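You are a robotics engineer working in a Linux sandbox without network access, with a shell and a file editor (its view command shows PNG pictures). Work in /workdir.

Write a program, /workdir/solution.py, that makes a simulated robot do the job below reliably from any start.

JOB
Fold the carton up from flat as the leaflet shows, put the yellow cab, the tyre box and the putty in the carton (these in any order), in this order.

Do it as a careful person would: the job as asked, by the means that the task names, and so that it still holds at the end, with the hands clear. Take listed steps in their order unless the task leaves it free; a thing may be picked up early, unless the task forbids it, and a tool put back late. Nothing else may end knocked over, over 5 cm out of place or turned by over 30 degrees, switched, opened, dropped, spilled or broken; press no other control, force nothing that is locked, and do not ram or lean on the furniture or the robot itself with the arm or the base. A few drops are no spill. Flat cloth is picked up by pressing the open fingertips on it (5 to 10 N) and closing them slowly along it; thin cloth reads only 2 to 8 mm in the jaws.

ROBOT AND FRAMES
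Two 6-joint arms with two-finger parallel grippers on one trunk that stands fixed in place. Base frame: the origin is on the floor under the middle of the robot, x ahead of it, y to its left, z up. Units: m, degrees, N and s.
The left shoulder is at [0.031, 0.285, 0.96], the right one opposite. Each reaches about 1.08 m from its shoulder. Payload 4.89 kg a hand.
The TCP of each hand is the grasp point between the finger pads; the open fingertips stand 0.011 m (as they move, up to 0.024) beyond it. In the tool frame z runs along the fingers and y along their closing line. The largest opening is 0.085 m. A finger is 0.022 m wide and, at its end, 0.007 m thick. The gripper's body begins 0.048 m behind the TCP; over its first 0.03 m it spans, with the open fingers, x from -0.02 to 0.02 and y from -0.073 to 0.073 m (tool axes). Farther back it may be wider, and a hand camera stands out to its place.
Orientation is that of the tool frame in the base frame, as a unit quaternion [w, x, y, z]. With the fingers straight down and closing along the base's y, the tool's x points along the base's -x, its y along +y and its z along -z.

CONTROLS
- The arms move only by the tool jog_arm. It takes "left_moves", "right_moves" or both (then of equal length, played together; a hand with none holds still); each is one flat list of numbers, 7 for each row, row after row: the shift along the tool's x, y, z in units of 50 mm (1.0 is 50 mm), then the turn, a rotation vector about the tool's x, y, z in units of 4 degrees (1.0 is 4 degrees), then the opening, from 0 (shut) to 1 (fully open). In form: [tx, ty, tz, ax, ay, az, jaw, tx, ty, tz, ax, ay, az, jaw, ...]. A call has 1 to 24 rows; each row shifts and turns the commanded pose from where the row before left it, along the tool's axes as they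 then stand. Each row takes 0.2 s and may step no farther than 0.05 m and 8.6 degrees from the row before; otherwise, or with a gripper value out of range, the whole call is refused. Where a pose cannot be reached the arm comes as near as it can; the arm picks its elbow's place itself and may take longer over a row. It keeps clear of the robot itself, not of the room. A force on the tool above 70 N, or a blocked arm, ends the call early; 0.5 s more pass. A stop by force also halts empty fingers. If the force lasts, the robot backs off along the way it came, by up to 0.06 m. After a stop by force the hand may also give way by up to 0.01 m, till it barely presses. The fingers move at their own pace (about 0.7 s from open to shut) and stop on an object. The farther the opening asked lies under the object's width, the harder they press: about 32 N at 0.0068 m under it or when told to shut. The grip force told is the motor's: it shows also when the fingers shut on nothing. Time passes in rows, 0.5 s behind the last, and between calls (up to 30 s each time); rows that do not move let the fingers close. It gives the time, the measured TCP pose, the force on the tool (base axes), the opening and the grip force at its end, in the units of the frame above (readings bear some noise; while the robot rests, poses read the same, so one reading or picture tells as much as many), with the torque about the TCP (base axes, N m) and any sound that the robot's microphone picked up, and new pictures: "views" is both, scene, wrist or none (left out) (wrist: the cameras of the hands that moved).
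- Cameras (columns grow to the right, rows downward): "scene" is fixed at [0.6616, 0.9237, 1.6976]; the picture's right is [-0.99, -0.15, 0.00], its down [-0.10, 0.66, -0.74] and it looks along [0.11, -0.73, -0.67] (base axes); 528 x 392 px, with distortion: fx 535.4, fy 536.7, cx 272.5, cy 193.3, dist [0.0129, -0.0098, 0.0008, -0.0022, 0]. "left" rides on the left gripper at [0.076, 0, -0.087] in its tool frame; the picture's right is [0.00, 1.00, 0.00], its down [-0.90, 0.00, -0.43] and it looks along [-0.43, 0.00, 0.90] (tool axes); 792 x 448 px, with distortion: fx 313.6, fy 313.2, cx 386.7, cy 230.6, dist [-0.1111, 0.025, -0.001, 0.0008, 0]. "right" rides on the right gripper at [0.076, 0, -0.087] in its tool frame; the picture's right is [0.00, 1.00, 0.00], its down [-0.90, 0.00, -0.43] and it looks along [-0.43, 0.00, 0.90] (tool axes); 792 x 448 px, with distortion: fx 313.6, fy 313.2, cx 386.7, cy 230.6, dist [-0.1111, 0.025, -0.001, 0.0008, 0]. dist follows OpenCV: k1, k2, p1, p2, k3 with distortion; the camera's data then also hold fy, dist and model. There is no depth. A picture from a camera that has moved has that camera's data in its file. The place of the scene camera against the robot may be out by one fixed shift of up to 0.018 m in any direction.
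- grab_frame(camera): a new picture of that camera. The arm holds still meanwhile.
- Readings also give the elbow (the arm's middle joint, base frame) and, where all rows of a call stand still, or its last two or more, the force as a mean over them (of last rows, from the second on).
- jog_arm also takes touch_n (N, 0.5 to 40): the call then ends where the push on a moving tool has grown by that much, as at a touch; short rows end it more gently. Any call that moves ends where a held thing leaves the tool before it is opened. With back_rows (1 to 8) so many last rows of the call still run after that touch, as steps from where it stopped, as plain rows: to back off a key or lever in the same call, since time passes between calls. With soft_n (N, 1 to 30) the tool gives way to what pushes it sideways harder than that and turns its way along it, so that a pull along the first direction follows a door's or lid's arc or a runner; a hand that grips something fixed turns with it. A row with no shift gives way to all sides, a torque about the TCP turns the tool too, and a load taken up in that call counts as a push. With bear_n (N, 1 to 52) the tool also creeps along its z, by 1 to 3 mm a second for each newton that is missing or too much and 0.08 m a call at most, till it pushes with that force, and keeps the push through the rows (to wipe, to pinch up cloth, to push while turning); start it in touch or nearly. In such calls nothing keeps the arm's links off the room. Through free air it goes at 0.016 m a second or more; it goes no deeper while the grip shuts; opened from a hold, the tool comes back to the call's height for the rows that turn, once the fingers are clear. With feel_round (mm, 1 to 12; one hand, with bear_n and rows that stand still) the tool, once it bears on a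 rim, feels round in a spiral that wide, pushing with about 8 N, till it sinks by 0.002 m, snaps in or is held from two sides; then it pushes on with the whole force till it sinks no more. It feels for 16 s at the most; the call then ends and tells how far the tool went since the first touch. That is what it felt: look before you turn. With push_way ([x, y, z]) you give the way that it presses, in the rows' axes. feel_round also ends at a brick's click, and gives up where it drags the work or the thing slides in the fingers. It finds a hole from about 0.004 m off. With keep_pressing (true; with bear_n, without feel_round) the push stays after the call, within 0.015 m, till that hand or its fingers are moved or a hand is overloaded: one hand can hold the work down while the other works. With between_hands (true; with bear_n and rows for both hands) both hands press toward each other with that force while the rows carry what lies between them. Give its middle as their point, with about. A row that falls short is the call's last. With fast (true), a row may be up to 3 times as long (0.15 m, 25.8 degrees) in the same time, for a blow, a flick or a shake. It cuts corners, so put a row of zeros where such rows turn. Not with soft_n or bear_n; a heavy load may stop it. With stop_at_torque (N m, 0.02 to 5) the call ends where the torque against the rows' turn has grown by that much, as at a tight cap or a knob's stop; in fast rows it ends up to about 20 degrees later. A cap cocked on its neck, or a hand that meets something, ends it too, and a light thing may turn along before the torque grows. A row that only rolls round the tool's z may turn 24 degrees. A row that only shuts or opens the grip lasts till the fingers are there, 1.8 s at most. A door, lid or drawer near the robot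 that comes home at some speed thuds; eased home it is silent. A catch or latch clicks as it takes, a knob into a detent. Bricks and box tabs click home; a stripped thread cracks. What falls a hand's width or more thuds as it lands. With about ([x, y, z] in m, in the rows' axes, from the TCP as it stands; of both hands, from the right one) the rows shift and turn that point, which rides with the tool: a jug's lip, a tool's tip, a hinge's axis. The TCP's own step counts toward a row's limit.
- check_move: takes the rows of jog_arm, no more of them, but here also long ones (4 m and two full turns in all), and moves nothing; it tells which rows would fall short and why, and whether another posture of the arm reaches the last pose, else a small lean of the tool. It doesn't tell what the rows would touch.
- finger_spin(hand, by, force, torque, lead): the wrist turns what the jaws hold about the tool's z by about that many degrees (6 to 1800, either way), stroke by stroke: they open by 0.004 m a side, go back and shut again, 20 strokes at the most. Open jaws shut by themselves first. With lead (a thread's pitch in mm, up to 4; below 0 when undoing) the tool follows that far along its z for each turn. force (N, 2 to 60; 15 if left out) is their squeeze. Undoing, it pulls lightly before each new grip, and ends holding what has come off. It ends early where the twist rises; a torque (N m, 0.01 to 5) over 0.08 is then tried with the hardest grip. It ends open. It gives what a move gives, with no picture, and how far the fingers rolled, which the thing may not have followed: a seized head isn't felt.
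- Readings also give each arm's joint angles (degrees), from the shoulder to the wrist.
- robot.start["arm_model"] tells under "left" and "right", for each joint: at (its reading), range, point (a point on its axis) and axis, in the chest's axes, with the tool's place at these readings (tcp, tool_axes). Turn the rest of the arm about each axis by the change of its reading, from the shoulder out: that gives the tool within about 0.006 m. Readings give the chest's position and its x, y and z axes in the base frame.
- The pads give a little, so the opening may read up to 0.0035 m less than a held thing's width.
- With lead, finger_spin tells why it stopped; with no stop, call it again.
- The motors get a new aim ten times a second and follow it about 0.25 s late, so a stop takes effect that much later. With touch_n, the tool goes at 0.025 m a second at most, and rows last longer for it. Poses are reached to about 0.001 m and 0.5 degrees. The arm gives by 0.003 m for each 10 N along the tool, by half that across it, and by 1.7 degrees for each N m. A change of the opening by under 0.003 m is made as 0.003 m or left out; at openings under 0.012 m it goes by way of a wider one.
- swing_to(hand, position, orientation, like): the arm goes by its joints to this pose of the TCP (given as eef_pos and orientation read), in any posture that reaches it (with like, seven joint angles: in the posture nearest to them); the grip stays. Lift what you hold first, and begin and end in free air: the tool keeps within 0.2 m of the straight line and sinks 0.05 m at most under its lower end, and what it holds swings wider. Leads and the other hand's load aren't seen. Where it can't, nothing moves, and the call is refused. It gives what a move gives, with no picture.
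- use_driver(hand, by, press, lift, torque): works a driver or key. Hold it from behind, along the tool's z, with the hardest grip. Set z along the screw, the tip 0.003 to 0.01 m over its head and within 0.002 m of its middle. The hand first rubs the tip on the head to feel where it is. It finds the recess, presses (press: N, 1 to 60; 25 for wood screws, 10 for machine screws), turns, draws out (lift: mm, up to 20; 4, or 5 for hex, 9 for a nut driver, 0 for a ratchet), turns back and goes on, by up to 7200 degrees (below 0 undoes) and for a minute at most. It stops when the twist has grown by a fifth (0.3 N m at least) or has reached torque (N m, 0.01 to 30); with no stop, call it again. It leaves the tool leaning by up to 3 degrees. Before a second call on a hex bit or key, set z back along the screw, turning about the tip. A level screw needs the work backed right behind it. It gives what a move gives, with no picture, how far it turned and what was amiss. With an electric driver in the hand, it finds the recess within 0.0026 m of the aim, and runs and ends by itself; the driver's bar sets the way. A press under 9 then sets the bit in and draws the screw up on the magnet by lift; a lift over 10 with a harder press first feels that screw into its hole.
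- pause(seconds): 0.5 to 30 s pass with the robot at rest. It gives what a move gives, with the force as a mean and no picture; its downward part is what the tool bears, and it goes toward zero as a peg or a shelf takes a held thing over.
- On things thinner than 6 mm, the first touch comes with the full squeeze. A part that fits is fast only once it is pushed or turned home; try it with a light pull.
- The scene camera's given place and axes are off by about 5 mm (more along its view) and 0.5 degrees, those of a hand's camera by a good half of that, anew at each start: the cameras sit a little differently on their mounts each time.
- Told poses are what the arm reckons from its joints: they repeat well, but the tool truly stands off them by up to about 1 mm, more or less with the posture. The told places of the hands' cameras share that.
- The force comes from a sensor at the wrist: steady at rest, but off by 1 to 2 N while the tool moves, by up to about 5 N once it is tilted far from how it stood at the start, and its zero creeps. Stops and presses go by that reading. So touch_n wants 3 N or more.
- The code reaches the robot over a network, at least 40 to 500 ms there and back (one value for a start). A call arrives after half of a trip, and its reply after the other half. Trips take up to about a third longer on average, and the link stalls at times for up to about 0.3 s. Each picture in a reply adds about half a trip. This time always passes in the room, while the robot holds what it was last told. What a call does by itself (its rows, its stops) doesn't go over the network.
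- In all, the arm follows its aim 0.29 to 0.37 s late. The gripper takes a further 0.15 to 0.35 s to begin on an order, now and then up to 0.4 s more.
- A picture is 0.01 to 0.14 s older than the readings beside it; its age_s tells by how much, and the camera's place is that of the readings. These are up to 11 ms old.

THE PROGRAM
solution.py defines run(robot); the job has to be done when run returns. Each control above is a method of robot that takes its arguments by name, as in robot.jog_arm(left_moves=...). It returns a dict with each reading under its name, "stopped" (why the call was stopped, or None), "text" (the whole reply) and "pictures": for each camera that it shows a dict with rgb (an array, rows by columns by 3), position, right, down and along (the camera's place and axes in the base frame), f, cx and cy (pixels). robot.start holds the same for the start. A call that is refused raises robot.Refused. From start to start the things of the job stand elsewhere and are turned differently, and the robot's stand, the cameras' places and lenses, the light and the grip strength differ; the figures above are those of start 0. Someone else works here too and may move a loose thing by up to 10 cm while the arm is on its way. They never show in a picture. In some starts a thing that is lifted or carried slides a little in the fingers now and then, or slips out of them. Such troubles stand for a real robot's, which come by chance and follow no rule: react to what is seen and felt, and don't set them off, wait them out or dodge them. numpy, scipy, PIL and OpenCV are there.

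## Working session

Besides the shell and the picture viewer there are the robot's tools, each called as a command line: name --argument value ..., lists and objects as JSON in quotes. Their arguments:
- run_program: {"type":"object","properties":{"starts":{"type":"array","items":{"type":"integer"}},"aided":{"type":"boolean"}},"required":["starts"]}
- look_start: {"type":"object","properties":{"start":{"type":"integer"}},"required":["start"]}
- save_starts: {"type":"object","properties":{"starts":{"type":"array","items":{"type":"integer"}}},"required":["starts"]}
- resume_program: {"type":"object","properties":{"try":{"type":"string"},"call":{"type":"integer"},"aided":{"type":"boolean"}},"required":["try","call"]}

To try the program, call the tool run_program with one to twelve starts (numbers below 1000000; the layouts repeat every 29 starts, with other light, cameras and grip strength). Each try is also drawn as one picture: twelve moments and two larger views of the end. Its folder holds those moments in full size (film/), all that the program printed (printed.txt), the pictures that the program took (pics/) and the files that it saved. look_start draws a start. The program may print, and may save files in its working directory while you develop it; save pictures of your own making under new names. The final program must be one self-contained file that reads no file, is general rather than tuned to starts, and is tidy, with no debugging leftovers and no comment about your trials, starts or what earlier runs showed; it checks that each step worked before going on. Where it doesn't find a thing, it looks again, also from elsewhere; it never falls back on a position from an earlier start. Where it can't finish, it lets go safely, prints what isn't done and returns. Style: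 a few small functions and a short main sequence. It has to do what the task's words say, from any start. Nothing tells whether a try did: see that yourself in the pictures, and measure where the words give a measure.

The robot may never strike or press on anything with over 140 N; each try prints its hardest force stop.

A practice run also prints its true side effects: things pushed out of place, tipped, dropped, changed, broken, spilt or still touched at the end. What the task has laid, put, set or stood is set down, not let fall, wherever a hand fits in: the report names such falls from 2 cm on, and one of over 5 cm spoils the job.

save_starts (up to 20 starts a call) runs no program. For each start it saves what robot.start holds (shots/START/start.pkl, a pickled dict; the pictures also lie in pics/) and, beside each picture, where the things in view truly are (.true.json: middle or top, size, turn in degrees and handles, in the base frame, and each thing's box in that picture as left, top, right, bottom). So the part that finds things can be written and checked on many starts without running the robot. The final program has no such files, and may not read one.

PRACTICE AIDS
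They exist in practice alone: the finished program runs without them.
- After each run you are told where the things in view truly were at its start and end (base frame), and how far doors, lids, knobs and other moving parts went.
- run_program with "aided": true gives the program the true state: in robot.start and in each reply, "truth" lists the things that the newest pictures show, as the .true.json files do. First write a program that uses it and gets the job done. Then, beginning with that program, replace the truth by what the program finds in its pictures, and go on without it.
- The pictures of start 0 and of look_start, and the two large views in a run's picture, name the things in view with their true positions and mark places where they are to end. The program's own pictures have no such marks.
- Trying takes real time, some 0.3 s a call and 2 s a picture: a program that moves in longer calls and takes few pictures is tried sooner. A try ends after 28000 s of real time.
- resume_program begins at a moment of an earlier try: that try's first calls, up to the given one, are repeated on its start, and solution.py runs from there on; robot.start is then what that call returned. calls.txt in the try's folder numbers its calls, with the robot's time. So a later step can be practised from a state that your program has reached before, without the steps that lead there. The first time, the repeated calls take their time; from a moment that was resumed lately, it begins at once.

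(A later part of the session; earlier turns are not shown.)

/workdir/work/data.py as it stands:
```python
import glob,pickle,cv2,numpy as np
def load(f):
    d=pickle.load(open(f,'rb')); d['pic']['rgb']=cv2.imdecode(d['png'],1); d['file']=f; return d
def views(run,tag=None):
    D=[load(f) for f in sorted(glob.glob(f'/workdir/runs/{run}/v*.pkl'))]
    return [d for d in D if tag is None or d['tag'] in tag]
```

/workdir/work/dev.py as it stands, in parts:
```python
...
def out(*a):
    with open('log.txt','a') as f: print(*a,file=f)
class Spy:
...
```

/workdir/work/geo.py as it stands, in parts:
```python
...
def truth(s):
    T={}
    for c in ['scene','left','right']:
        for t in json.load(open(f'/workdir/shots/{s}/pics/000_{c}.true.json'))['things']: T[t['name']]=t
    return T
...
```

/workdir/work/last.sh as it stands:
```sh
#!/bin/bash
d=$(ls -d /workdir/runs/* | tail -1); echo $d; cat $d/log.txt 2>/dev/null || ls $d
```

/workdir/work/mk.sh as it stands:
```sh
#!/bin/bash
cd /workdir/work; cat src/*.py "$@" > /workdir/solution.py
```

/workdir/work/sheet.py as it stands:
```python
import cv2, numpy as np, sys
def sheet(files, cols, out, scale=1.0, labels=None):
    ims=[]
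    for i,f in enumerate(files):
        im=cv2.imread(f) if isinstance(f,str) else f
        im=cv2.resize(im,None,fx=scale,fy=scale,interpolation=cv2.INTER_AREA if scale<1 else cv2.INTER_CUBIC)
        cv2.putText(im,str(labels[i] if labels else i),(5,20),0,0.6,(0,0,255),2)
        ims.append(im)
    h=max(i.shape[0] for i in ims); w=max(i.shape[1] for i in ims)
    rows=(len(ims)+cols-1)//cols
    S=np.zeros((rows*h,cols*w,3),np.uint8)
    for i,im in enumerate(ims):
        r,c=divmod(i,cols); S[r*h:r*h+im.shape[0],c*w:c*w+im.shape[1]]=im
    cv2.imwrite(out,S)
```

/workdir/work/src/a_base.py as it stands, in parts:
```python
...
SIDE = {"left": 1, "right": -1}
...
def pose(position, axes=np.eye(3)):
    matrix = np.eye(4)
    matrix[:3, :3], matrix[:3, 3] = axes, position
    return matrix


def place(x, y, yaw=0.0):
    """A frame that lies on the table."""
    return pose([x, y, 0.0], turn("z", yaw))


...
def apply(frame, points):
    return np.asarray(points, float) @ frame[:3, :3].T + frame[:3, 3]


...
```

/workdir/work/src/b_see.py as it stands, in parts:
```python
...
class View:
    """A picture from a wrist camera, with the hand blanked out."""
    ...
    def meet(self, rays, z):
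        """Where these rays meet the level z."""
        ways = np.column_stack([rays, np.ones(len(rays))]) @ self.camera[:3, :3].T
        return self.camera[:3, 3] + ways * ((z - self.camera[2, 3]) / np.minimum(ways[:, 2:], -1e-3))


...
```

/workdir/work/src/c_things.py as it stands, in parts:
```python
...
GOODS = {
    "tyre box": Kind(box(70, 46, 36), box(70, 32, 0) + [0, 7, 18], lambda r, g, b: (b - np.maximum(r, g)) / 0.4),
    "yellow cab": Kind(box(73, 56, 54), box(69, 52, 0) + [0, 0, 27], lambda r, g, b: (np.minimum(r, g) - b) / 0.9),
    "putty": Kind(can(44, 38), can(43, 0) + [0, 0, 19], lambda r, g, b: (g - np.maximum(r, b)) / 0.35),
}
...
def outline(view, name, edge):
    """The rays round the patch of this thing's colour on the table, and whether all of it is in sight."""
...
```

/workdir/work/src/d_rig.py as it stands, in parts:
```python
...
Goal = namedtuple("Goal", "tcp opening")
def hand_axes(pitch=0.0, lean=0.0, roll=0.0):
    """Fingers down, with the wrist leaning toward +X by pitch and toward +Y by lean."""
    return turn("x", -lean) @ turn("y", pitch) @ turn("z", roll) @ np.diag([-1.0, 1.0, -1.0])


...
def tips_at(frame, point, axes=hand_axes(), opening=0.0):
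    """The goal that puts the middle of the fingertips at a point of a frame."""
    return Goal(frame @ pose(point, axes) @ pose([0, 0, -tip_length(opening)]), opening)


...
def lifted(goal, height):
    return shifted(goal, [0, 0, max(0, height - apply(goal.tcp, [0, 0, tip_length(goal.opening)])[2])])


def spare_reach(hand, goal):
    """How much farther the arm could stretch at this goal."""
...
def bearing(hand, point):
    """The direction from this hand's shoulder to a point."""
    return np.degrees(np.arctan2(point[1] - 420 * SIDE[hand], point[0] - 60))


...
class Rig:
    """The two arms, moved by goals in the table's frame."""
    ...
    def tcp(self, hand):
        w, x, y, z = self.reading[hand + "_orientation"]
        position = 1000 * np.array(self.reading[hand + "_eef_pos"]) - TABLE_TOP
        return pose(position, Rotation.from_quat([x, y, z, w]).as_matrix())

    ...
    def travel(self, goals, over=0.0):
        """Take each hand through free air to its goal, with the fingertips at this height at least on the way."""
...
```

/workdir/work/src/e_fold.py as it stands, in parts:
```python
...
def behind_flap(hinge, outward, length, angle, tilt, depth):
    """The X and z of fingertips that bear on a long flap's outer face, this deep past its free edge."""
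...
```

run_program --starts '[4,9,10,12]' --aided true

```text
start 4: the program ran to its end; ended at 555 s after 227 calls; force stops 0; side effects: none; picture: runs/032_start4/film.png
truly, at the start (base frame, m): carton middle [0.82, 0.245, 0.741], turned 89.0 degrees; yellow cab middle [0.728, -0.129, 0.767], turned -164.0 degrees; carton inside top [0.816, 0.245, 0.743], turned 89.0 degrees; tyre box middle [0.889, -0.238, 0.758], turned 102.0 degrees; putty middle [0.917, -0.113, 0.759], turned -115.0 degrees; carton right back ear middle [0.725, 0.381, 0.741], turned to 0.0 degrees (shut 90.0, open 0.0); carton right outer wall middle [0.821, 0.385, 0.741], turned to 0.0 degrees (shut 90.0, open 0.0); carton right wall top middle [0.822, 0.42, 0.741], turned to 0.0 degrees (shut 90.0, open 0.0); carton back wall middle [0.722, 0.246, 0.741], turned to 0.0 degrees (shut 90.0, open 0.0); carton right inner wall middle [0.822, 0.454, 0.741], turned to 0.0 degrees (shut 90.0, open 0.0); carton right front ear middle [0.918, 0.379, 0.741], turned to 0.0 degrees (shut 90.0, open 0.0); carton front wall middle [0.918, 0.244, 0.741], turned to 0.0 degrees (shut 90.0, open 0.0); carton left back ear middle [0.722, 0.111, 0.741], turned to 0.0 degrees (shut 90.0, open 0.0); carton left outer wall middle [0.819, 0.105, 0.741], turned to 0.0 degrees (shut 90.0, open 0.0); carton left wall top middle [0.818, 0.07, 0.741], turned to 0.0 degrees (shut 90.0, open 0.0); carton left front ear middle [0.916, 0.109, 0.741], turned to 0.0 degrees (shut 90.0, open 0.0)
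truly, at the end (base frame, m): carton middle [0.698, 0.22, 0.741], turned 90.0 degrees; yellow cab middle [0.728, -0.129, 0.767], turned -164.0 degrees; carton inside top [0.694, 0.22, 0.743], turned 90.0 degrees; tyre box middle [0.889, -0.238, 0.758], turned 102.0 degrees; putty middle [0.917, -0.113, 0.759], turned -115.0 degrees; carton left wall top middle [0.698, 0.115, 0.804], turned to 91.3 degrees (shut 90.0, open 0.0); carton left inner wall middle [0.698, 0.119, 0.773], turned to 88.1 degrees (shut 90.0, open 0.0); carton left outer wall middle [0.698, 0.112, 0.773], turned to 89.6 degrees (shut 90.0, open 0.0); carton left back ear middle [0.661, 0.115, 0.772], turned to 89.6 degrees (shut 90.0, open 0.0); carton back wall middle [0.631, 0.22, 0.773], turned to 89.2 degrees (shut 90.0, open 0.0); carton front wall middle [0.765, 0.22, 0.773], turned to 89.2 degrees (shut 90.0, open 0.0); carton right wall top middle [0.697, 0.325, 0.804], turned to 92.1 degrees (shut 90.0, open 0.0); carton right inner wall middle [0.697, 0.322, 0.773], turned to 87.3 degrees (shut 90.0, open 0.0); carton right outer wall middle [0.697, 0.329, 0.773], turned to 89.6 degrees (shut 90.0, open 0.0); carton right back ear middle [0.66, 0.325, 0.772], turned to 89.6 degrees (shut 90.0, open 0.0); leaflet middle [1.086, 0.241, 0.873], turned -94.0 degrees
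truly, parts that move: carton right back ear turns from 90 (shut) to 0 (open) degrees: 0 at the start, -0.1 to 142.2 on the way, 89.6 at the end; carton right outer wall turns from 90 (shut) to 0 (open) degrees: 0 at the start, 0 to 89.8 on the way, 89.6 at the end; carton right wall top turns from 90 (shut) to 0 (open) degrees: 0 at the start, 0 to 98.3 on the way, 92.1 at the end; carton back wall turns from 90 (shut) to 0 (open) degrees: 0 at the start, 0 to 133.4 on the way, 89.2 at the end; carton right inner wall turns from 90 (shut) to 0 (open) degrees: 0 at the start, 0 to 101 on the way, 87.3 at the end; carton right front ear turns from 90 (shut) to 0 (open) degrees: 0 at the start, -2.2 to 140.6 on the way, 89.6 at the end; carton front wall turns from 90 (shut) to 0 (open) degrees: 0 at the start, 0 to 135.5 on the way, 89.2 at the end; carton left back ear turns from 90 (shut) to 0 (open) degrees: 0 at the start, -0.1 to 141.4 on the way, 89.6 at the end

start 9: the program ran to its end; ended at 99 s after 51 calls; force stops 0; side effects: spares back is still touched; picture: runs/032_start9/film.png
truly, at the start (base frame, m): carton middle [0.761, 0.04, 0.741], turned -85.0 degrees; yellow cab middle [0.935, -0.376, 0.767], turned 93.0 degrees; carton inside top [0.765, 0.04, 0.743], turned -85.0 degrees; tyre box middle [0.698, -0.318, 0.758], turned -69.0 degrees; putty middle [0.895, -0.157, 0.759], turned 13.0 degrees; carton left front ear middle [0.653, 0.166, 0.741], turned to 0.0 degrees (shut 90.0, open 0.0); carton front wall middle [0.663, 0.031, 0.741], turned to 0.0 degrees (shut 90.0, open 0.0); carton right front ear middle [0.676, -0.103, 0.741], turned to 0.0 degrees (shut 90.0, open 0.0); carton right inner wall middle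 [0.778, -0.169, 0.741], turned to 0.0 degrees (shut 90.0, open 0.0); carton left wall top middle [0.747, 0.214, 0.741], turned to 0.0 degrees (shut 90.0, open 0.0); carton left outer wall middle [0.749, 0.179, 0.741], turned to 0.0 degrees (shut 90.0, open 0.0); carton left inner wall middle [0.744, 0.248, 0.741], turned to 0.0 degrees (shut 90.0, open 0.0); carton right wall top middle [0.775, -0.135, 0.741], turned to 0.0 degrees (shut 90.0, open 0.0); carton right outer wall middle [0.772, -0.1, 0.741], turned to 0.0 degrees (shut 90.0, open 0.0)
truly, at the end (base frame, m): carton middle [0.648, 0.213, 0.742], turned -90.0 degrees; yellow cab middle [0.935, -0.376, 0.767], turned 93.0 degrees; carton inside top [0.652, 0.213, 0.743], turned -90.0 degrees; tyre box middle [0.698, -0.318, 0.758], turned -69.0 degrees; putty middle [0.895, -0.157, 0.759], turned 13.0 degrees; carton back wall middle [0.746, 0.214, 0.741], turned to -0.0 degrees (shut 90.0, open 0.0); carton right back ear middle [0.745, 0.079, 0.742], turned to 0.1 degrees (shut 90.0, open 0.0); carton front wall middle [0.55, 0.213, 0.742], turned to 0.0 degrees (shut 90.0, open 0.0); carton right outer wall middle [0.648, 0.073, 0.742], turned to 0.0 degrees (shut 90.0, open 0.0); carton left front ear middle [0.55, 0.348, 0.742], turned to 0.0 degrees (shut 90.0, open 0.0); carton right wall top middle [0.649, 0.038, 0.742], turned to -0.0 degrees (shut 90.0, open 0.0); carton right inner wall middle [0.649, 0.004, 0.742], turned to -0.0 degrees (shut 90.0, open 0.0); carton left back ear middle [0.744, 0.349, 0.742], turned to 0.0 degrees (shut 90.0, open 0.0); carton right front ear middle [0.552, 0.078, 0.742], turned to 0.0 degrees (shut 90.0, open 0.0); carton left outer wall middle [0.647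, 0.353, 0.742], turned to 0.0 degrees (shut 90.0, open 0.0); carton left wall top middle [0.647, 0.388, 0.742], turned to 0.0 degrees (shut 90.0, open 0.0)
truly, parts that move: carton left front ear turns from 90 (shut) to 0 (open) degrees: 0 at the start, 0 to 0 on the way, 0 at the end; carton front wall turns from 90 (shut) to 0 (open) degrees: 0 at the start, 0 to 0 on the way, 0 at the end; carton right front ear turns from 90 (shut) to 0 (open) degrees: 0 at the start, 0 to 0 on the way, 0 at the end; carton right inner wall turns from 90 (shut) to 0 (open) degrees: 0 at the start, 0 to 0 on the way, -0 at the end; carton left wall top turns from 90 (shut) to 0 (open) degrees: 0 at the start, 0 to 0 on the way, 0 at the end; carton left outer wall turns from 90 (shut) to 0 (open) degrees: 0 at the start, 0 to 0 on the way, 0 at the end; carton left inner wall turns from 90 (shut) to 0 (open) degrees: 0 at the start, 0 to 0 on the way, 0 at the end; carton right wall top turns from 90 (shut) to 0 (open) degrees: 0 at the start, 0 to 0 on the way, -0 at the end

start 10: the program ran to its end; ended at 178 s after 106 calls; force stops 0; side effects: spares is still touched; picture: runs/032_start10/film.png
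truly, at the start (base frame, m): carton middle [0.814, 0.167, 0.741], turned 94.0 degrees; yellow cab middle [1.016, 0.0, 0.767], turned 86.0 degrees; carton inside top [0.81, 0.167, 0.743], turned 94.0 degrees; tyre box middle [0.879, -0.135, 0.758], turned -117.0 degrees; putty middle [0.992, -0.267, 0.759], turned -104.0 degrees; carton right back ear middle [0.708, 0.295, 0.741], turned to 0.0 degrees (shut 90.0, open 0.0); carton back wall middle [0.716, 0.161, 0.741], turned to -0.0 degrees (shut 90.0, open 0.0); carton right outer wall middle [0.805, 0.307, 0.741], turned to 0.0 degrees (shut 90.0, open 0.0); carton right wall top middle [0.802, 0.342, 0.741], turned to 0.0 degrees (shut 90.0, open 0.0); carton right inner wall middle [0.8, 0.376, 0.741], turned to 0.0 degrees (shut 90.0, open 0.0); carton left back ear middle [0.726, 0.026, 0.741], turned to 0.0 degrees (shut 90.0, open 0.0); carton right front ear middle [0.902, 0.308, 0.741], turned to 0.0 degrees (shut 90.0, open 0.0); carton front wall middle [0.912, 0.173, 0.741], turned to 0.0 degrees (shut 90.0, open 0.0); carton left outer wall middle [0.823, 0.027, 0.741], turned to 0.0 degrees (shut 90.0, open 0.0); carton left wall top middle [0.825, -0.007, 0.741], turned to 0.0 degrees (shut 90.0, open 0.0); carton left front ear middle [0.919, 0.039, 0.741], turned to 0.0 degrees (shut 90.0, open 0.0)
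truly, at the end (base frame, m): carton middle [0.747, 0.156, 0.741], turned 90.0 degrees; yellow cab middle [1.016, 0.0, 0.767], turned 86.0 degrees; carton inside top [0.743, 0.156, 0.743], turned 90.0 degrees; tyre box middle [0.879, -0.135, 0.758], turned -117.0 degrees; putty middle [0.992, -0.267, 0.759], turned -104.0 degrees; carton front wall middle [0.842, 0.156, 0.755], turned to 24.7 degrees (shut 90.0, open 0.0); carton back wall middle [0.673, 0.157, 0.772], turned to 75.9 degrees (shut 90.0, open 0.0); carton left outer wall middle [0.746, 0.016, 0.742], turned to 0.1 degrees (shut 90.0, open 0.0); carton right front ear middle [0.841, 0.291, 0.754], turned to 0.0 degrees (shut 90.0, open 0.0); carton left back ear middle [0.672, 0.022, 0.771], turned to -0.2 degrees (shut 90.0, open 0.0); carton left wall top middle [0.746, -0.018, 0.742], turned to -0.0 degrees (shut 90.0, open 0.0); carton left front ear middle [0.84, 0.021, 0.754], turned to 0.1 degrees (shut 90.0, open 0.0); carton left inner wall middle [0.746, -0.053, 0.742], turned to -0.0 degrees (shut 90.0, open 0.0); carton right outer wall middle [0.748, 0.296, 0.742], turned to 0.0 degrees (shut 90.0, open 0.0); carton right wall top middle [0.748, 0.331, 0.742], turned to -0.0 degrees (shut 90.0, open 0.0); carton right back ear middle [0.674, 0.292, 0.771], turned to -0.1 degrees (shut 90.0, open 0.0)
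truly, parts that move: carton right back ear turns from 90 (shut) to 0 (open) degrees: 0 at the start, -0.1 to 0.1 on the way, -0.1 at the end; carton back wall turns from 90 (shut) to 0 (open) degrees: -0 at the start, -0 to 131.4 on the way, 75.9 at the end; carton right outer wall turns from 90 (shut) to 0 (open) degrees: 0 at the start, 0 to 1.7 on the way, 0 at the end; carton right wall top turns from 90 (shut) to 0 (open) degrees: 0 at the start, 0 to 0 on the way, -0 at the end; carton right inner wall turns from 90 (shut) to 0 (open) degrees: 0 at the start, 0 to 0 on the way, -0 at the end; carton left back ear turns from 90 (shut) to 0 (open) degrees: 0 at the start, -0.2 to 0 on the way, -0.2 at the end; carton right front ear turns from 90 (shut) to 0 (open) degrees: 0 at the start, 0 to 0 on the way, 0 at the end; carton front wall turns from 90 (shut) to 0 (open) degrees: 0 at the start, 0 to 58.3 on the way, 24.7 at the end

start 12: the program ran to its end; ended at 128 s after 81 calls; force stops 0; side effects: none; picture: runs/032_start12/film.png
truly, at the start (base frame, m): carton middle [0.772, 0.31, 0.741], turned 42.0 degrees; yellow cab middle [0.786, -0.036, 0.767], turned 54.0 degrees; carton inside top [0.769, 0.313, 0.743], turned 42.0 degrees; tyre box middle [0.92, -0.025, 0.758], turned 53.0 degrees; putty middle [0.794, -0.225, 0.759], turned 25.0 degrees; carton left back ear middle [0.607, 0.291, 0.741], turned to 0.0 degrees (shut 90.0, open 0.0); carton left outer wall middle [0.668, 0.216, 0.741], turned to 0.0 degrees (shut 90.0, open 0.0); carton left wall top middle [0.642, 0.193, 0.741], turned to 0.0 degrees (shut 90.0, open 0.0); carton left inner wall middle [0.617, 0.17, 0.741], turned to 0.0 degrees (shut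 90.0, open 0.0); carton back wall middle [0.706, 0.383, 0.741], turned to 0.0 degrees (shut 90.0, open 0.0); carton left front ear middle [0.737, 0.148, 0.741], turned to 0.0 degrees (shut 90.0, open 0.0); carton front wall middle [0.838, 0.237, 0.741], turned to 0.0 degrees (shut 90.0, open 0.0); carton right back ear middle [0.807, 0.472, 0.741], turned to 0.0 degrees (shut 90.0, open 0.0); carton right outer wall middle [0.876, 0.404, 0.741], turned to 0.0 degrees (shut 90.0, open 0.0); carton right wall top middle [0.902, 0.427, 0.741], turned to 0.0 degrees (shut 90.0, open 0.0)
truly, at the end (base frame, m): carton middle [0.631, 0.223, 0.741], turned 64.0 degrees; yellow cab middle [0.786, -0.036, 0.767], turned 54.0 degrees; carton inside top [0.627, 0.225, 0.743], turned 64.0 degrees; tyre box middle [0.92, -0.025, 0.758], turned 53.0 degrees; putty middle [0.794, -0.225, 0.759], turned 25.0 degrees; carton front wall middle [0.719, 0.179, 0.742], turned to 0.0 degrees (shut 90.0, open 0.0); carton back wall middle [0.543, 0.266, 0.742], turned to 0.0 degrees (shut 90.0, open 0.0); carton right outer wall middle [0.693, 0.348, 0.742], turned to 0.0 degrees (shut 90.0, open 0.0); carton left outer wall middle [0.569, 0.097, 0.742], turned to 0.0 degrees (shut 90.0, open 0.0); carton right front ear middle [0.777, 0.301, 0.742], turned to 0.0 degrees (shut 90.0, open 0.0); carton left front ear middle [0.658, 0.059, 0.742], turned to 0.0 degrees (shut 90.0, open 0.0); carton left inner wall middle [0.538, 0.035, 0.742], turned to 0.0 degrees (shut 90.0, open 0.0); carton right back ear middle [0.604, 0.386, 0.742], turned to 0.0 degrees (shut 90.0, open 0.0); carton right wall top middle [0.708, 0.379, 0.742], turned to -0.0 degrees (shut 90.0, open 0.0); carton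 left back ear middle [0.484, 0.145, 0.742], turned to 0.0 degrees (shut 90.0, open 0.0); carton left wall top middle [0.553, 0.066, 0.742], turned to -0.0 degrees (shut 90.0, open 0.0)
truly, parts that move: carton left back ear turns from 90 (shut) to 0 (open) degrees: 0 at the start, 0 to 0 on the way, 0 at the end; carton left outer wall turns from 90 (shut) to 0 (open) degrees: 0 at the start, 0 to 0 on the way, 0 at the end; carton left wall top turns from 90 (shut) to 0 (open) degrees: 0 at the start, 0 to 0 on the way, -0 at the end; carton left inner wall turns from 90 (shut) to 0 (open) degrees: 0 at the start, 0 to 0 on the way, 0 at the end; carton back wall turns from 90 (shut) to 0 (open) degrees: 0 at the start, 0 to 0 on the way, 0 at the end; carton left front ear turns from 90 (shut) to 0 (open) degrees: 0 at the start, 0 to 0 on the way, 0 at the end; carton front wall turns from 90 (shut) to 0 (open) degrees: 0 at the start, 0 to 0 on the way, 0 at the end; carton right back ear turns from 90 (shut) to 0 (open) degrees: 0 at the start, 0 to 0 on the way, 0 at the end
```

```bash
cd /workdir/runs; grep -E "look|calib|edge|STOP|heard" 032_start4/log.txt | cut -c1-150; for s in 9 10 12; do echo == $s; grep -v "^  *\^\|^$" 032_start$s/log.txt | cut -c1-170| tail -22; done
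```

```text
calib (819.6,244.5,-0.5) (820.0,245.0,-1.0) 0.85 [-0.8  1.2  2.8 -0.   0.3  0.1] 18.1
calib (821.0,243.9,-0.5) (820.0,245.0,-1.0) 0.7833333333333333 [-2.4 -2.4  6.1 -0.3  0.   0.2] 36.2
edge (651.4,244.5,-0.0) target (695.4,219.5,-0.0)
[23] t=49.6 look left (819.8,244.7,-0.5) err (-0.2,-0.3,0.2)
   [29] STOP stopped in row 3 (left hand): the held thing left the tool; the commanded pose is now the measured one
[33] t=68.9 look left (706.7,224.7,1.5) err (-1.3,-0.3,-0.3)
[43] t=86.4 look left (698.8,221.4,0.8) err (-0.2,0.4,0.0)
[53] t=103.8 look left (696.6,220.2,0.4) err (-0.4,0.2,0.1)
[65] t=135.9 look right (699.4,218.3,1.0) err (0.4,-0.7,0.0)
[75] t=155.9 look right (696.6,219.2,0.8) err (0.6,-0.8,0.2)
[89] t=193.0 look right (698.5,219.4,0.0) err (0.5,-0.6,0.0)
[104] t=230.8 look right (699.1,220.1,0.0) err (0.1,-0.9,0.0)
[122] t=284.8 look left (699.4,221.2,-0.5) err (-0.6,0.2,0.5)
[132] t=303.5 look left (696.9,219.8,-0.2) err (-0.1,-0.2,-0.2)
[150] t=357.3 look left (697.7,220.2,0.1) err (-0.3,0.2,0.1)
   [161] STOP stopped in row 3 (left hand): the held thing left the tool; the commanded pose is now the measured one
   [182] heard: click, click
[188] t=457.4 look right (698.5,218.9,0.1) err (0.5,-0.1,0.1)
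   [199] STOP stopped in row 4 (right hand): the held thing left the tool; the commanded pose is now the measured one
   [208] STOP stopped in row 3 (left hand): the held thing left the tool; the commanded pose is now the measured one
   [210] heard: click, click
== 9
calib (761.2,39.1,4.5) (761.0,40.0,5.0) 0.825 [ 1.6  1.8  1.6  0.4 -0.1 -0.1] 17.4
calib (759.8,40.7,4.8) (761.0,40.0,5.0) 0.8583333333333333 [ 0.5  0.4 -1.3 -0.4  0.2  0.1] 33.8
edge (600.8,39.1,0.0) target (644.7,219.1,0.0)
[23] t=46.8 look left (761.0,39.3,4.5) err (-0.0,-0.7,-0.3)
[33] t=66.5 look left (655.2,190.9,0.3) err (-0.8,-0.1,-0.2)
[43] t=83.7 look left (647.6,213.1,0.0) err (0.6,0.1,-0.1)
STUCK a hand does not get to its place
Traceback (most recent call last):
  File "solution.py", line 813, in run
    c=fold_carton(rig,c,T)
  File "solution.py", line 685, in fold_carton
    crease_far_wall(rig, carton)
    ~~~~~~~~~~~~~~~^^^^^^^^^^^^^
  File "solution.py", line 553, in crease_far_wall
    rig.travel({"left": shifted(swing[0], -45 * carton[:3, 0])}, over=50)
    ~~~~~~~~~~^^^^^^^^^^^^^^^^^^^^^^^^^^^^^^^^^^^^^^^^^^^^^^^^^^^^^^^^^^^
  File "solution.py", line 456, in travel
    raise Stuck("a hand does not get to its place")
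<run_path>.Stuck: a hand does not get to its place
[51] stuck: tip [-168.7   38.5   14. ] F [-0.7 -1.3 -0.6] w 0 g 20.1 C(648.0,213.0,0.0) 
[51] stuck: tip [ 90.  -39.8   4.9] F [-5.7 -2.7 24. ] w 0 g 14.7 C(648.0,213.0,0.0) 
== 10
[64] t=105.8 look right (749.4,157.9,1.0) err (0.4,1.9,0.2)
[74] t=121.1 look right (747.0,157.1,0.3) err (-0.0,2.1,0.3)
[80] wall: tip [-43.6  49.1  41.5] F [-3.7  0.9  1.4] w 0 g 15.0 C(750.0,156.0,-1.0) wB=25 wF=131
[81] wall held: tip [-43.4  49.2  41.5] F [-3.6  0.5  1.5] w 0 g 15.1 C(750.0,156.0,-1.0) wB=25 wF=131
[83] wall free: tip [-103.6   48.3   94.1] F [0.7 0.6 1. ] w 0 g 14.3 C(750.0,156.0,-1.0) wB=25 wF=76
[88] t=151.2 look right (749.4,157.5,-0.5) err (-0.6,1.5,0.3)
[98] t=167.5 look right (746.3,157.6,-0.1) err (0.3,1.6,0.2)
STUCK a hand does not get to its place
Traceback (most recent call last):
  File "solution.py", line 813, in run
    c=fold_carton(rig,c,T)
  File "solution.py", line 689, in fold_carton
    fold_wall(rig, carton, outward)
    ~~~~~~~~~^^^^^^^^^^^^^^^^^^^^^^
  File "solution.py", line 569, in fold_wall
    rig.travel({"left": shifted(swing[0], (35 if outward < 0 else 15) * outward * carton[:3, 0])}, over=95)
    ~~~~~~~~~~^^^^^^^^^^^^^^^^^^^^^^^^^^^^^^^^^^^^^^^^^^^^^^^^^^^^^^^^^^^^^^^^^^^^^^^^^^^^^^^^^^^^^^^^^^^^^
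  File "solution.py", line 456, in travel
    raise Stuck("a hand does not get to its place")
<run_path>.Stuck: a hand does not get to its place
[106] stuck: tip [147.7  50.6   2.7] F [ 1.6 -3.1  6.4] w 0 g 19.4 C(747.0,156.0,0.0) wB=25 wF=76
[106] stuck: tip [ -8.2 -43.7   2.8] F [-5.8 -4.1 29.7] w 0 g 19.2 C(747.0,156.0,0.0) wB=25 wF=76
== 12
calib (771.8,309.9,-47.6) (772.0,310.0,-48.0) 0.8333333333333334 [ 0.5  0.1 -3.6  0.2  0.3  0.1] 14.3
calib (771.6,311.0,-48.1) (772.0,310.0,-48.0) 0.775 [-0.6  1.8  1.6  0.2  0.3  0.2] 29.6
edge (601.0,309.9,-0.1) target (644.8,219.9,-0.1)
[22] t=41.0 look left (772.3,310.0,-47.6) err (0.2,0.2,0.4)
[32] t=56.9 look left (650.7,244.3,-31.2) err (-0.4,0.1,-0.2)
[42] t=71.6 look left (639.9,232.9,-29.3) err (-0.0,-0.2,0.3)
[52] t=86.1 look left (632.9,226.6,-28.0) err (0.1,-0.4,0.3)
[62] t=101.1 look left (630.5,224.3,-27.5) err (0.3,0.5,0.3)
[72] t=115.7 look left (628.3,223.2,-27.0) err (-0.7,-0.2,0.3)
STUCK the carton does not slide to its place
Traceback (most recent call last):
  File "solution.py", line 813, in run
    c=fold_carton(rig,c,T)
  File "solution.py", line 684, in fold_carton
    carton = bring(rig, "left", carton, BLANK, target, 3)
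  File "solution.py", line 521, in bring
    raise Stuck("the carton does not slide to its place")
<run_path>.Stuck: the carton does not slide to its place
[81] stuck: tip [13.   2.3 97.2] F [-0.1 -0.6  0.1] w 85 g 0.1 C(631.0,223.0,-26.0) 
[81] stuck: tip [  -6.5 -261.5  169.9] F [1.2 1.8 0.1] w 0 g 26.1 C(631.0,223.0,-26.0) 
```

```bash
cd /workdir/work; cat > e2.py <<'EOF'
def check(rig,h,goals):
    nums=[];a=Goal(rig.tcp(h),0)
    for g in goals:
        ch=inv(a.tcp)@g.tcp; nums+=[*ch[:3,3]/50,*Rotation.from_matrix(ch[:3,:3]).as_rotvec(degrees=True)/4,0]; a=g
    r=rig.robot.robot.check_move(**{h+'_moves':[float(v) for v in nums]})
    return r['text']
def run(robot):
    spy=Spy(robot); rig=Rig(spy)
    rig.travel({'right':tips_at(place(650,-300),[0,0,300]),'left':tips_at(place(650,300),[0,0,200])})
    x,z=behind_flap(66.5,-1,196.5,-4,45,20); out(x,z)
    for xc in (640,690):
      for yc in (220,180,140,100):
        c=place(xc,yc)
        for tag,h,g in (('crease','left',tips_at(c,[x-45,40,z],hand_axes(-45,10))),('crease20','left',tips_at(c,[x-20,40,z],hand_axes(-45,10))),('liftL','left',tips_at(c,[-93,216,-21],hand_axes(-45,10))),('liftR','right',tips_at(c,[-93,-216,-21],hand_axes(-45,-10)))):
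            t=check(rig,h,[lifted(g,100),g]); out(xc,yc,tag,t[:330].replace('\n',' | '))
EOF
./mk.sh dev.py e2.py; grep -n "call 51\|^51\|^50\|^49" /workdir/runs/032_start9/calls.txt | cut -c1-200; ls /workdir/runs/032_start9/film | head -20
```

```text
49:49 97.5 s jog_arm
50:50 97.9 s grab_frame
51:51 98.4 s grab_frame
00_0s.png
01_10s.png
02_25s.png
03_30s.png
04_39s.png
05_53s.png
06_59s.png
07_71s.png
08_77s.png
09_82s.png
10_95s.png
11_99s.png
```

run_program --starts '[9]'

```text
start 9: the program ran to its end; ended at 14 s after 33 calls; force stops 0; side effects: none; picture: runs/033_start9/film.png
truly, at the start (base frame, m): carton middle [0.761, 0.04, 0.741], turned -85.0 degrees; yellow cab middle [0.935, -0.376, 0.767], turned 93.0 degrees; carton inside top [0.765, 0.04, 0.743], turned -85.0 degrees; tyre box middle [0.698, -0.318, 0.758], turned -69.0 degrees; putty middle [0.895, -0.157, 0.759], turned 13.0 degrees; carton left front ear middle [0.653, 0.166, 0.741], turned to 0.0 degrees (shut 90.0, open 0.0); carton front wall middle [0.663, 0.031, 0.741], turned to 0.0 degrees (shut 90.0, open 0.0); carton right front ear middle [0.676, -0.103, 0.741], turned to 0.0 degrees (shut 90.0, open 0.0); carton right inner wall middle [0.778, -0.169, 0.741], turned to 0.0 degrees (shut 90.0, open 0.0); carton left wall top middle [0.747, 0.214, 0.741], turned to 0.0 degrees (shut 90.0, open 0.0); carton left outer wall middle [0.749, 0.179, 0.741], turned to 0.0 degrees (shut 90.0, open 0.0); carton left inner wall middle [0.744, 0.248, 0.741], turned to 0.0 degrees (shut 90.0, open 0.0); carton right wall top middle [0.775, -0.135, 0.741], turned to 0.0 degrees (shut 90.0, open 0.0); carton right outer wall middle [0.772, -0.1, 0.741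], turned to 0.0 degrees (shut 90.0, open 0.0)
truly, at the end (base frame, m): carton middle [0.761, 0.04, 0.741], turned -85.0 degrees; yellow cab middle [0.935, -0.376, 0.767], turned 93.0 degrees; carton inside top [0.765, 0.04, 0.743], turned -85.0 degrees; tyre box middle [0.698, -0.318, 0.758], turned -69.0 degrees; putty middle [0.895, -0.157, 0.759], turned 13.0 degrees; carton left inner wall middle [0.744, 0.248, 0.741], turned to 0.0 degrees (shut 90.0, open 0.0); carton left wall top middle [0.747, 0.214, 0.741], turned to 0.0 degrees (shut 90.0, open 0.0); carton left front ear middle [0.653, 0.166, 0.741], turned to 0.0 degrees (shut 90.0, open 0.0); carton left outer wall middle [0.749, 0.179, 0.741], turned to 0.0 degrees (shut 90.0, open 0.0); carton left back ear middle [0.846, 0.182, 0.741], turned to 0.0 degrees (shut 90.0, open 0.0); carton front wall middle [0.663, 0.031, 0.741], turned to 0.0 degrees (shut 90.0, open 0.0); carton right inner wall middle [0.778, -0.169, 0.741], turned to 0.0 degrees (shut 90.0, open 0.0); carton right front ear middle [0.676, -0.103, 0.741], turned to 0.0 degrees (shut 90.0, open 0.0); carton right wall top middle [0.775, -0.135, 0.741], turned to 0.0 degrees (shut 90.0, open 0.0); carton back wall middle [0.859, 0.048, 0.741], turned to 0.0 degrees (shut 90.0, open 0.0); carton right outer wall middle [0.772, -0.1, 0.741], turned to 0.0 degrees (shut 90.0, open 0.0)
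truly, parts that move: carton left front ear turns from 90 (shut) to 0 (open) degrees: 0 at the start, 0 to 0 on the way, 0 at the end; carton front wall turns from 90 (shut) to 0 (open) degrees: 0 at the start, 0 to 0 on the way, 0 at the end; carton right front ear turns from 90 (shut) to 0 (open) degrees: 0 at the start, 0 to 0 on the way, 0 at the end; carton right inner wall turns from 90 (shut) to 0 (open) degrees: 0 at the start, 0 to 0 on the way, 0 at the end; carton left wall top turns from 90 (shut) to 0 (open) degrees: 0 at the start, 0 to 0 on the way, 0 at the end; carton left outer wall turns from 90 (shut) to 0 (open) degrees: 0 at the start, 0 to 0 on the way, 0 at the end; carton left inner wall turns from 90 (shut) to 0 (open) degrees: 0 at the start, 0 to 0 on the way, 0 at the end; carton right wall top turns from 90 (shut) to 0 (open) degrees: 0 at the start, 0 to 0 on the way, 0 at the end
```

```bash
cd /workdir/work; ./last.sh | cut -c1-360
```

```text
/workdir/runs/033_start9
-123.05274013476034 -35.62380338289333
640 220 crease left hand would fall short: row 2 (row 2: the arm would meet the robot's body; short by 0.079 m and 0.0 degrees; no clear posture reaches the last pose from here; it does with the tool turned by [0.0, 15.0, -3.0] degrees about the base axes)
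640 220 crease20 every row is in reach
640 220 liftL every row is in reach
640 220 liftR every row is in reach
640 180 crease left hand would fall short: row 2 (row 2: the arm would meet the robot's body; short by 0.013 m and 0.0 degrees; no clear posture reaches the last pose from here; it does with the tool turned by [-7.0, 9.0, -9.0] degrees about the base axes)
640 180 crease20 every row is in reach
640 180 liftL every row is in reach
640 180 liftR every row is in reach
640 140 crease left hand would fall short: row 2 (row 2: the arm would meet the robot's body; short by 0.011 m and 0.0 degrees; no clear posture reaches the last pose from here; it does with the tool turned by [-7.0, 9.0, -9.0] degrees about the base axes)
640 140 crease20 every row is in reach
640 140 liftL every row is in reach
640 140 liftR every row is in reach
640 100 crease left hand would fall short: row 2 (row 2: the arm would meet the robot's body; short by 0.006 m and 0.0 degrees; no clear posture reaches the last pose from here; it does with the tool turned by [-11.0, -2.0, -10.0] degrees about the base axes)
640 100 crease20 every row is in reach
640 100 liftL every row is in reach
640 100 liftR every row is in reach
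690 220 crease every row is in reach
690 220 crease20 every row is in reach
690 220 liftL every row is in reach
690 220 liftR every row is in reach
690 180 crease every row is in reach
690 180 crease20 every row is in reach
690 180 liftL every row is in reach
690 180 liftR every row is in reach
690 140 crease every row is in reach
690 140 crease20 every row is in reach
690 140 liftL every row is in reach
690 140 liftR every row is in reach
690 100 crease every row is in reach
690 100 crease20 every row is in reach
690 100 liftL every row is in reach
690 100 liftR every row is in reach
```

```bash
cd /workdir/work; cat > t5.py <<'EOF'
exec(open('src/a_base.py').read()+open('src/b_see.py').read()+open('src/c_things.py').read()+open('src/d_rig.py').read()+open('src/e_fold.py').read()+open('src/g_survey.py').read())
from geo import truth
np.set_printoptions(precision=1,suppress=True,linewidth=200)
def tp(t): return place(t['centre'][0]*1000,t['centre'][1]*1000,t['yaw'])
def blank(T): c=T['carton']; return place(c['centre'][0]*1000,c['centre'][1]*1000,c['yaw']%180-90)
if __name__=='__main__':
  for s in range(29):
    T=truth(s); C=blank(T); o=[]
    for h in SIDE:
        p=apply(C,[0,145*SIDE[h],3]); F=place(*p[:2],bearing(h,p))
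        o.append(next((t for t in range(0,70,3) if min(spare_reach(h,tips_at(F,[0,0,z],hand_axes(-t))) for z in (3,40))>12),99))
    for n in GOODS:
        F=tp(T[n]); hh=T[n]['size'][2]*1000; b={}
        for h in SIDE:
            for k in (range(4) if n!='putty' else np.arange(0,4,.2)):
                G=F@place(0,0,90*k)
                t=next((t for t in range(0,70,3) if min(spare_reach(h,Goal(tips_at(G,[0,0,hh-26],hand_axes(-t),60).tcp@pose([0,0,-d]),0)) for d in (0,50))>8),99)
                key=(h[0],'n' if n=='putty' or k%2==0 else 'w'); b[key]=min(b.get(key,99),t)
        if b['r','n']>0: o.append((n[:3],' '.join(f'{a}{c}={v}' for (a,c),v in b.items() if v<99)))
    print(s,*o)
EOF
python t5.py
```

```text
0 0 0 ('yel', 'rn=12 rw=3')
1 0 9 ('tyr', 'lw=24 rn=3 rw=12')
2 0 0 ('put', 'ln=18 rn=18')
3 0 0
4 0 3
5 0 0 ('yel', 'ln=21 lw=27 rn=6 rw=24')
6 0 3
7 0 3
8 0 0
9 0 0
10 0 0 ('yel', 'lw=39 rw=45') ('put', 'rn=9')
11 0 0
12 0 0 ('tyr', 'lw=12 rn=9 rw=15')
13 0 3 ('put', 'rn=18')
14 0 0 ('yel', 'ln=27 rn=30 rw=27')
15 0 3
16 0 0
17 0 0
18 0 21 ('put', 'rn=3')
19 0 6
20 0 0
21 0 0 ('put', 'rn=27')
22 0 0 ('tyr', 'rn=27 rw=39') ('yel', 'ln=21 rn=18 rw=21')
23 0 0 ('tyr', 'rn=27') ('put', 'rn=3')
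24 0 30 ('tyr', 'rn=3')
25 0 0 ('yel', 'rn=3 rw=6')
26 0 0 ('yel', 'lw=39 rn=6 rw=9')
27 0 0 ('yel', 'rn=15 rw=9')
28 0 6
```

```bash
cd /workdir/work; cat > t4.py <<'EOF'
exec(open('src/a_base.py').read()+open('src/b_see.py').read()+open('src/c_things.py').read())
from data import *
from sheet import sheet
def px(v,P):
    q=apply(inv(v.camera),P); return cv2.projectPoints(q,np.zeros(3),np.zeros(3),v.lens,v.dist)[0][:,0]
ims=[];ts=[]
for s in (0,8,10,12,18,21,24,28):
    for d in views(f'031_start{s}',('tyre box',)):
        v=View(d['pic']); n=d['tag']; e=place(560,0,-45 if s==28 else 0); T=d['T'][n]; im=cv2.resize(d['pic']['rgb'][110:280,305:475,::-1].copy(),None,fx=2,fy=2)
        def draw(P,col): cv2.polylines(im,[cv2.convexHull(((P-[305,110]+0.25)*2*16).astype(np.int32))],True,col,1,cv2.LINE_AA,4)
        r,_=outline(v,n,e); draw(px(v,v.meet(r,0)),(255,255,0))
        ims.append(im)
        colours = np.log(cv2.GaussianBlur(v.rgb, (0, 0), 1) + 4); colours -= np.median(colours[v.light > np.nanmedian(v.light)], axis=0)
        r,g,b=np.moveaxis(colours,-1,0); t=(b-r)[110:280,305:475]
        ts.append(cv2.resize(cv2.applyColorMap(np.clip(t*600+30,0,255).astype(np.uint8),cv2.COLORMAP_JET),None,fx=2,fy=2))
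sheet(ims[:4]+ts[:4]+ims[4:]+ts[4:],8,'v.png',0.65)
EOF
python t4.py
```

```text
(no output)
```

View /workdir/work/v.png

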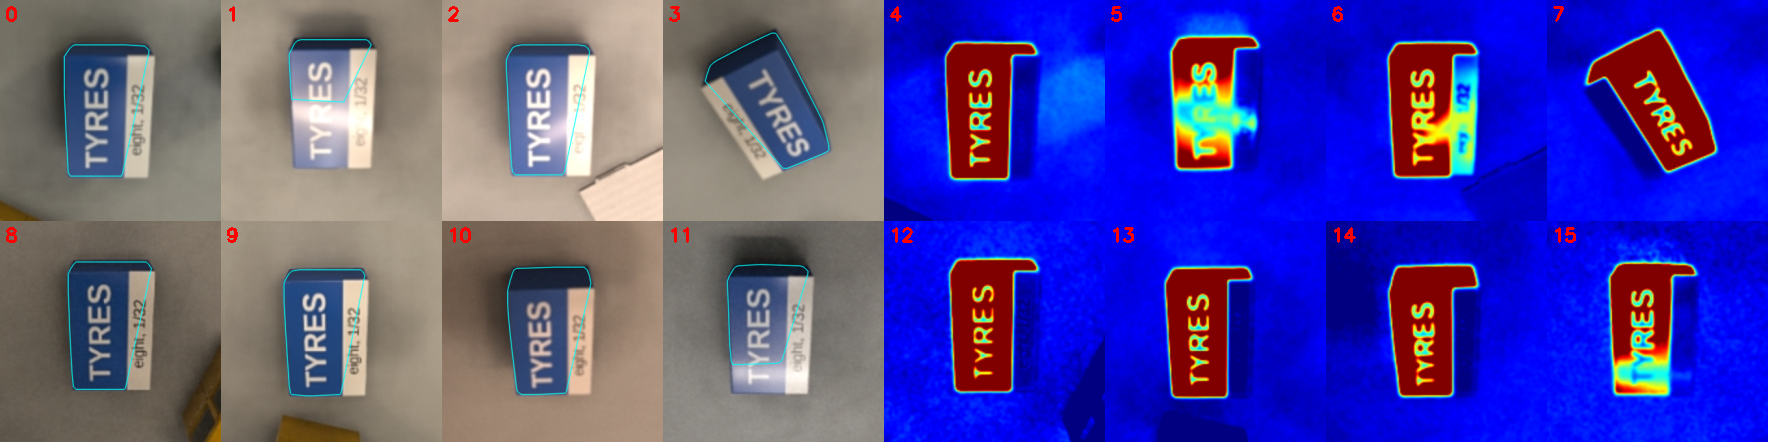

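```bash
cd /workdir/work; cat > t6.py <<'EOF'
exec(open('src/a_base.py').read()+open('src/b_see.py').read()+open('src/c_things.py').read())
from data import *
from sheet import sheet
D=views('032_start4',('over','tray'))
ims=[d['pic']['rgb'][...,::-1].copy() for d in [D[6],D[7],D[-5],D[-3],D[-2],D[-1]]]
sheet(ims,2,'v.png',1.0)
EOF
python t6.py
```

```text
(no output)
```

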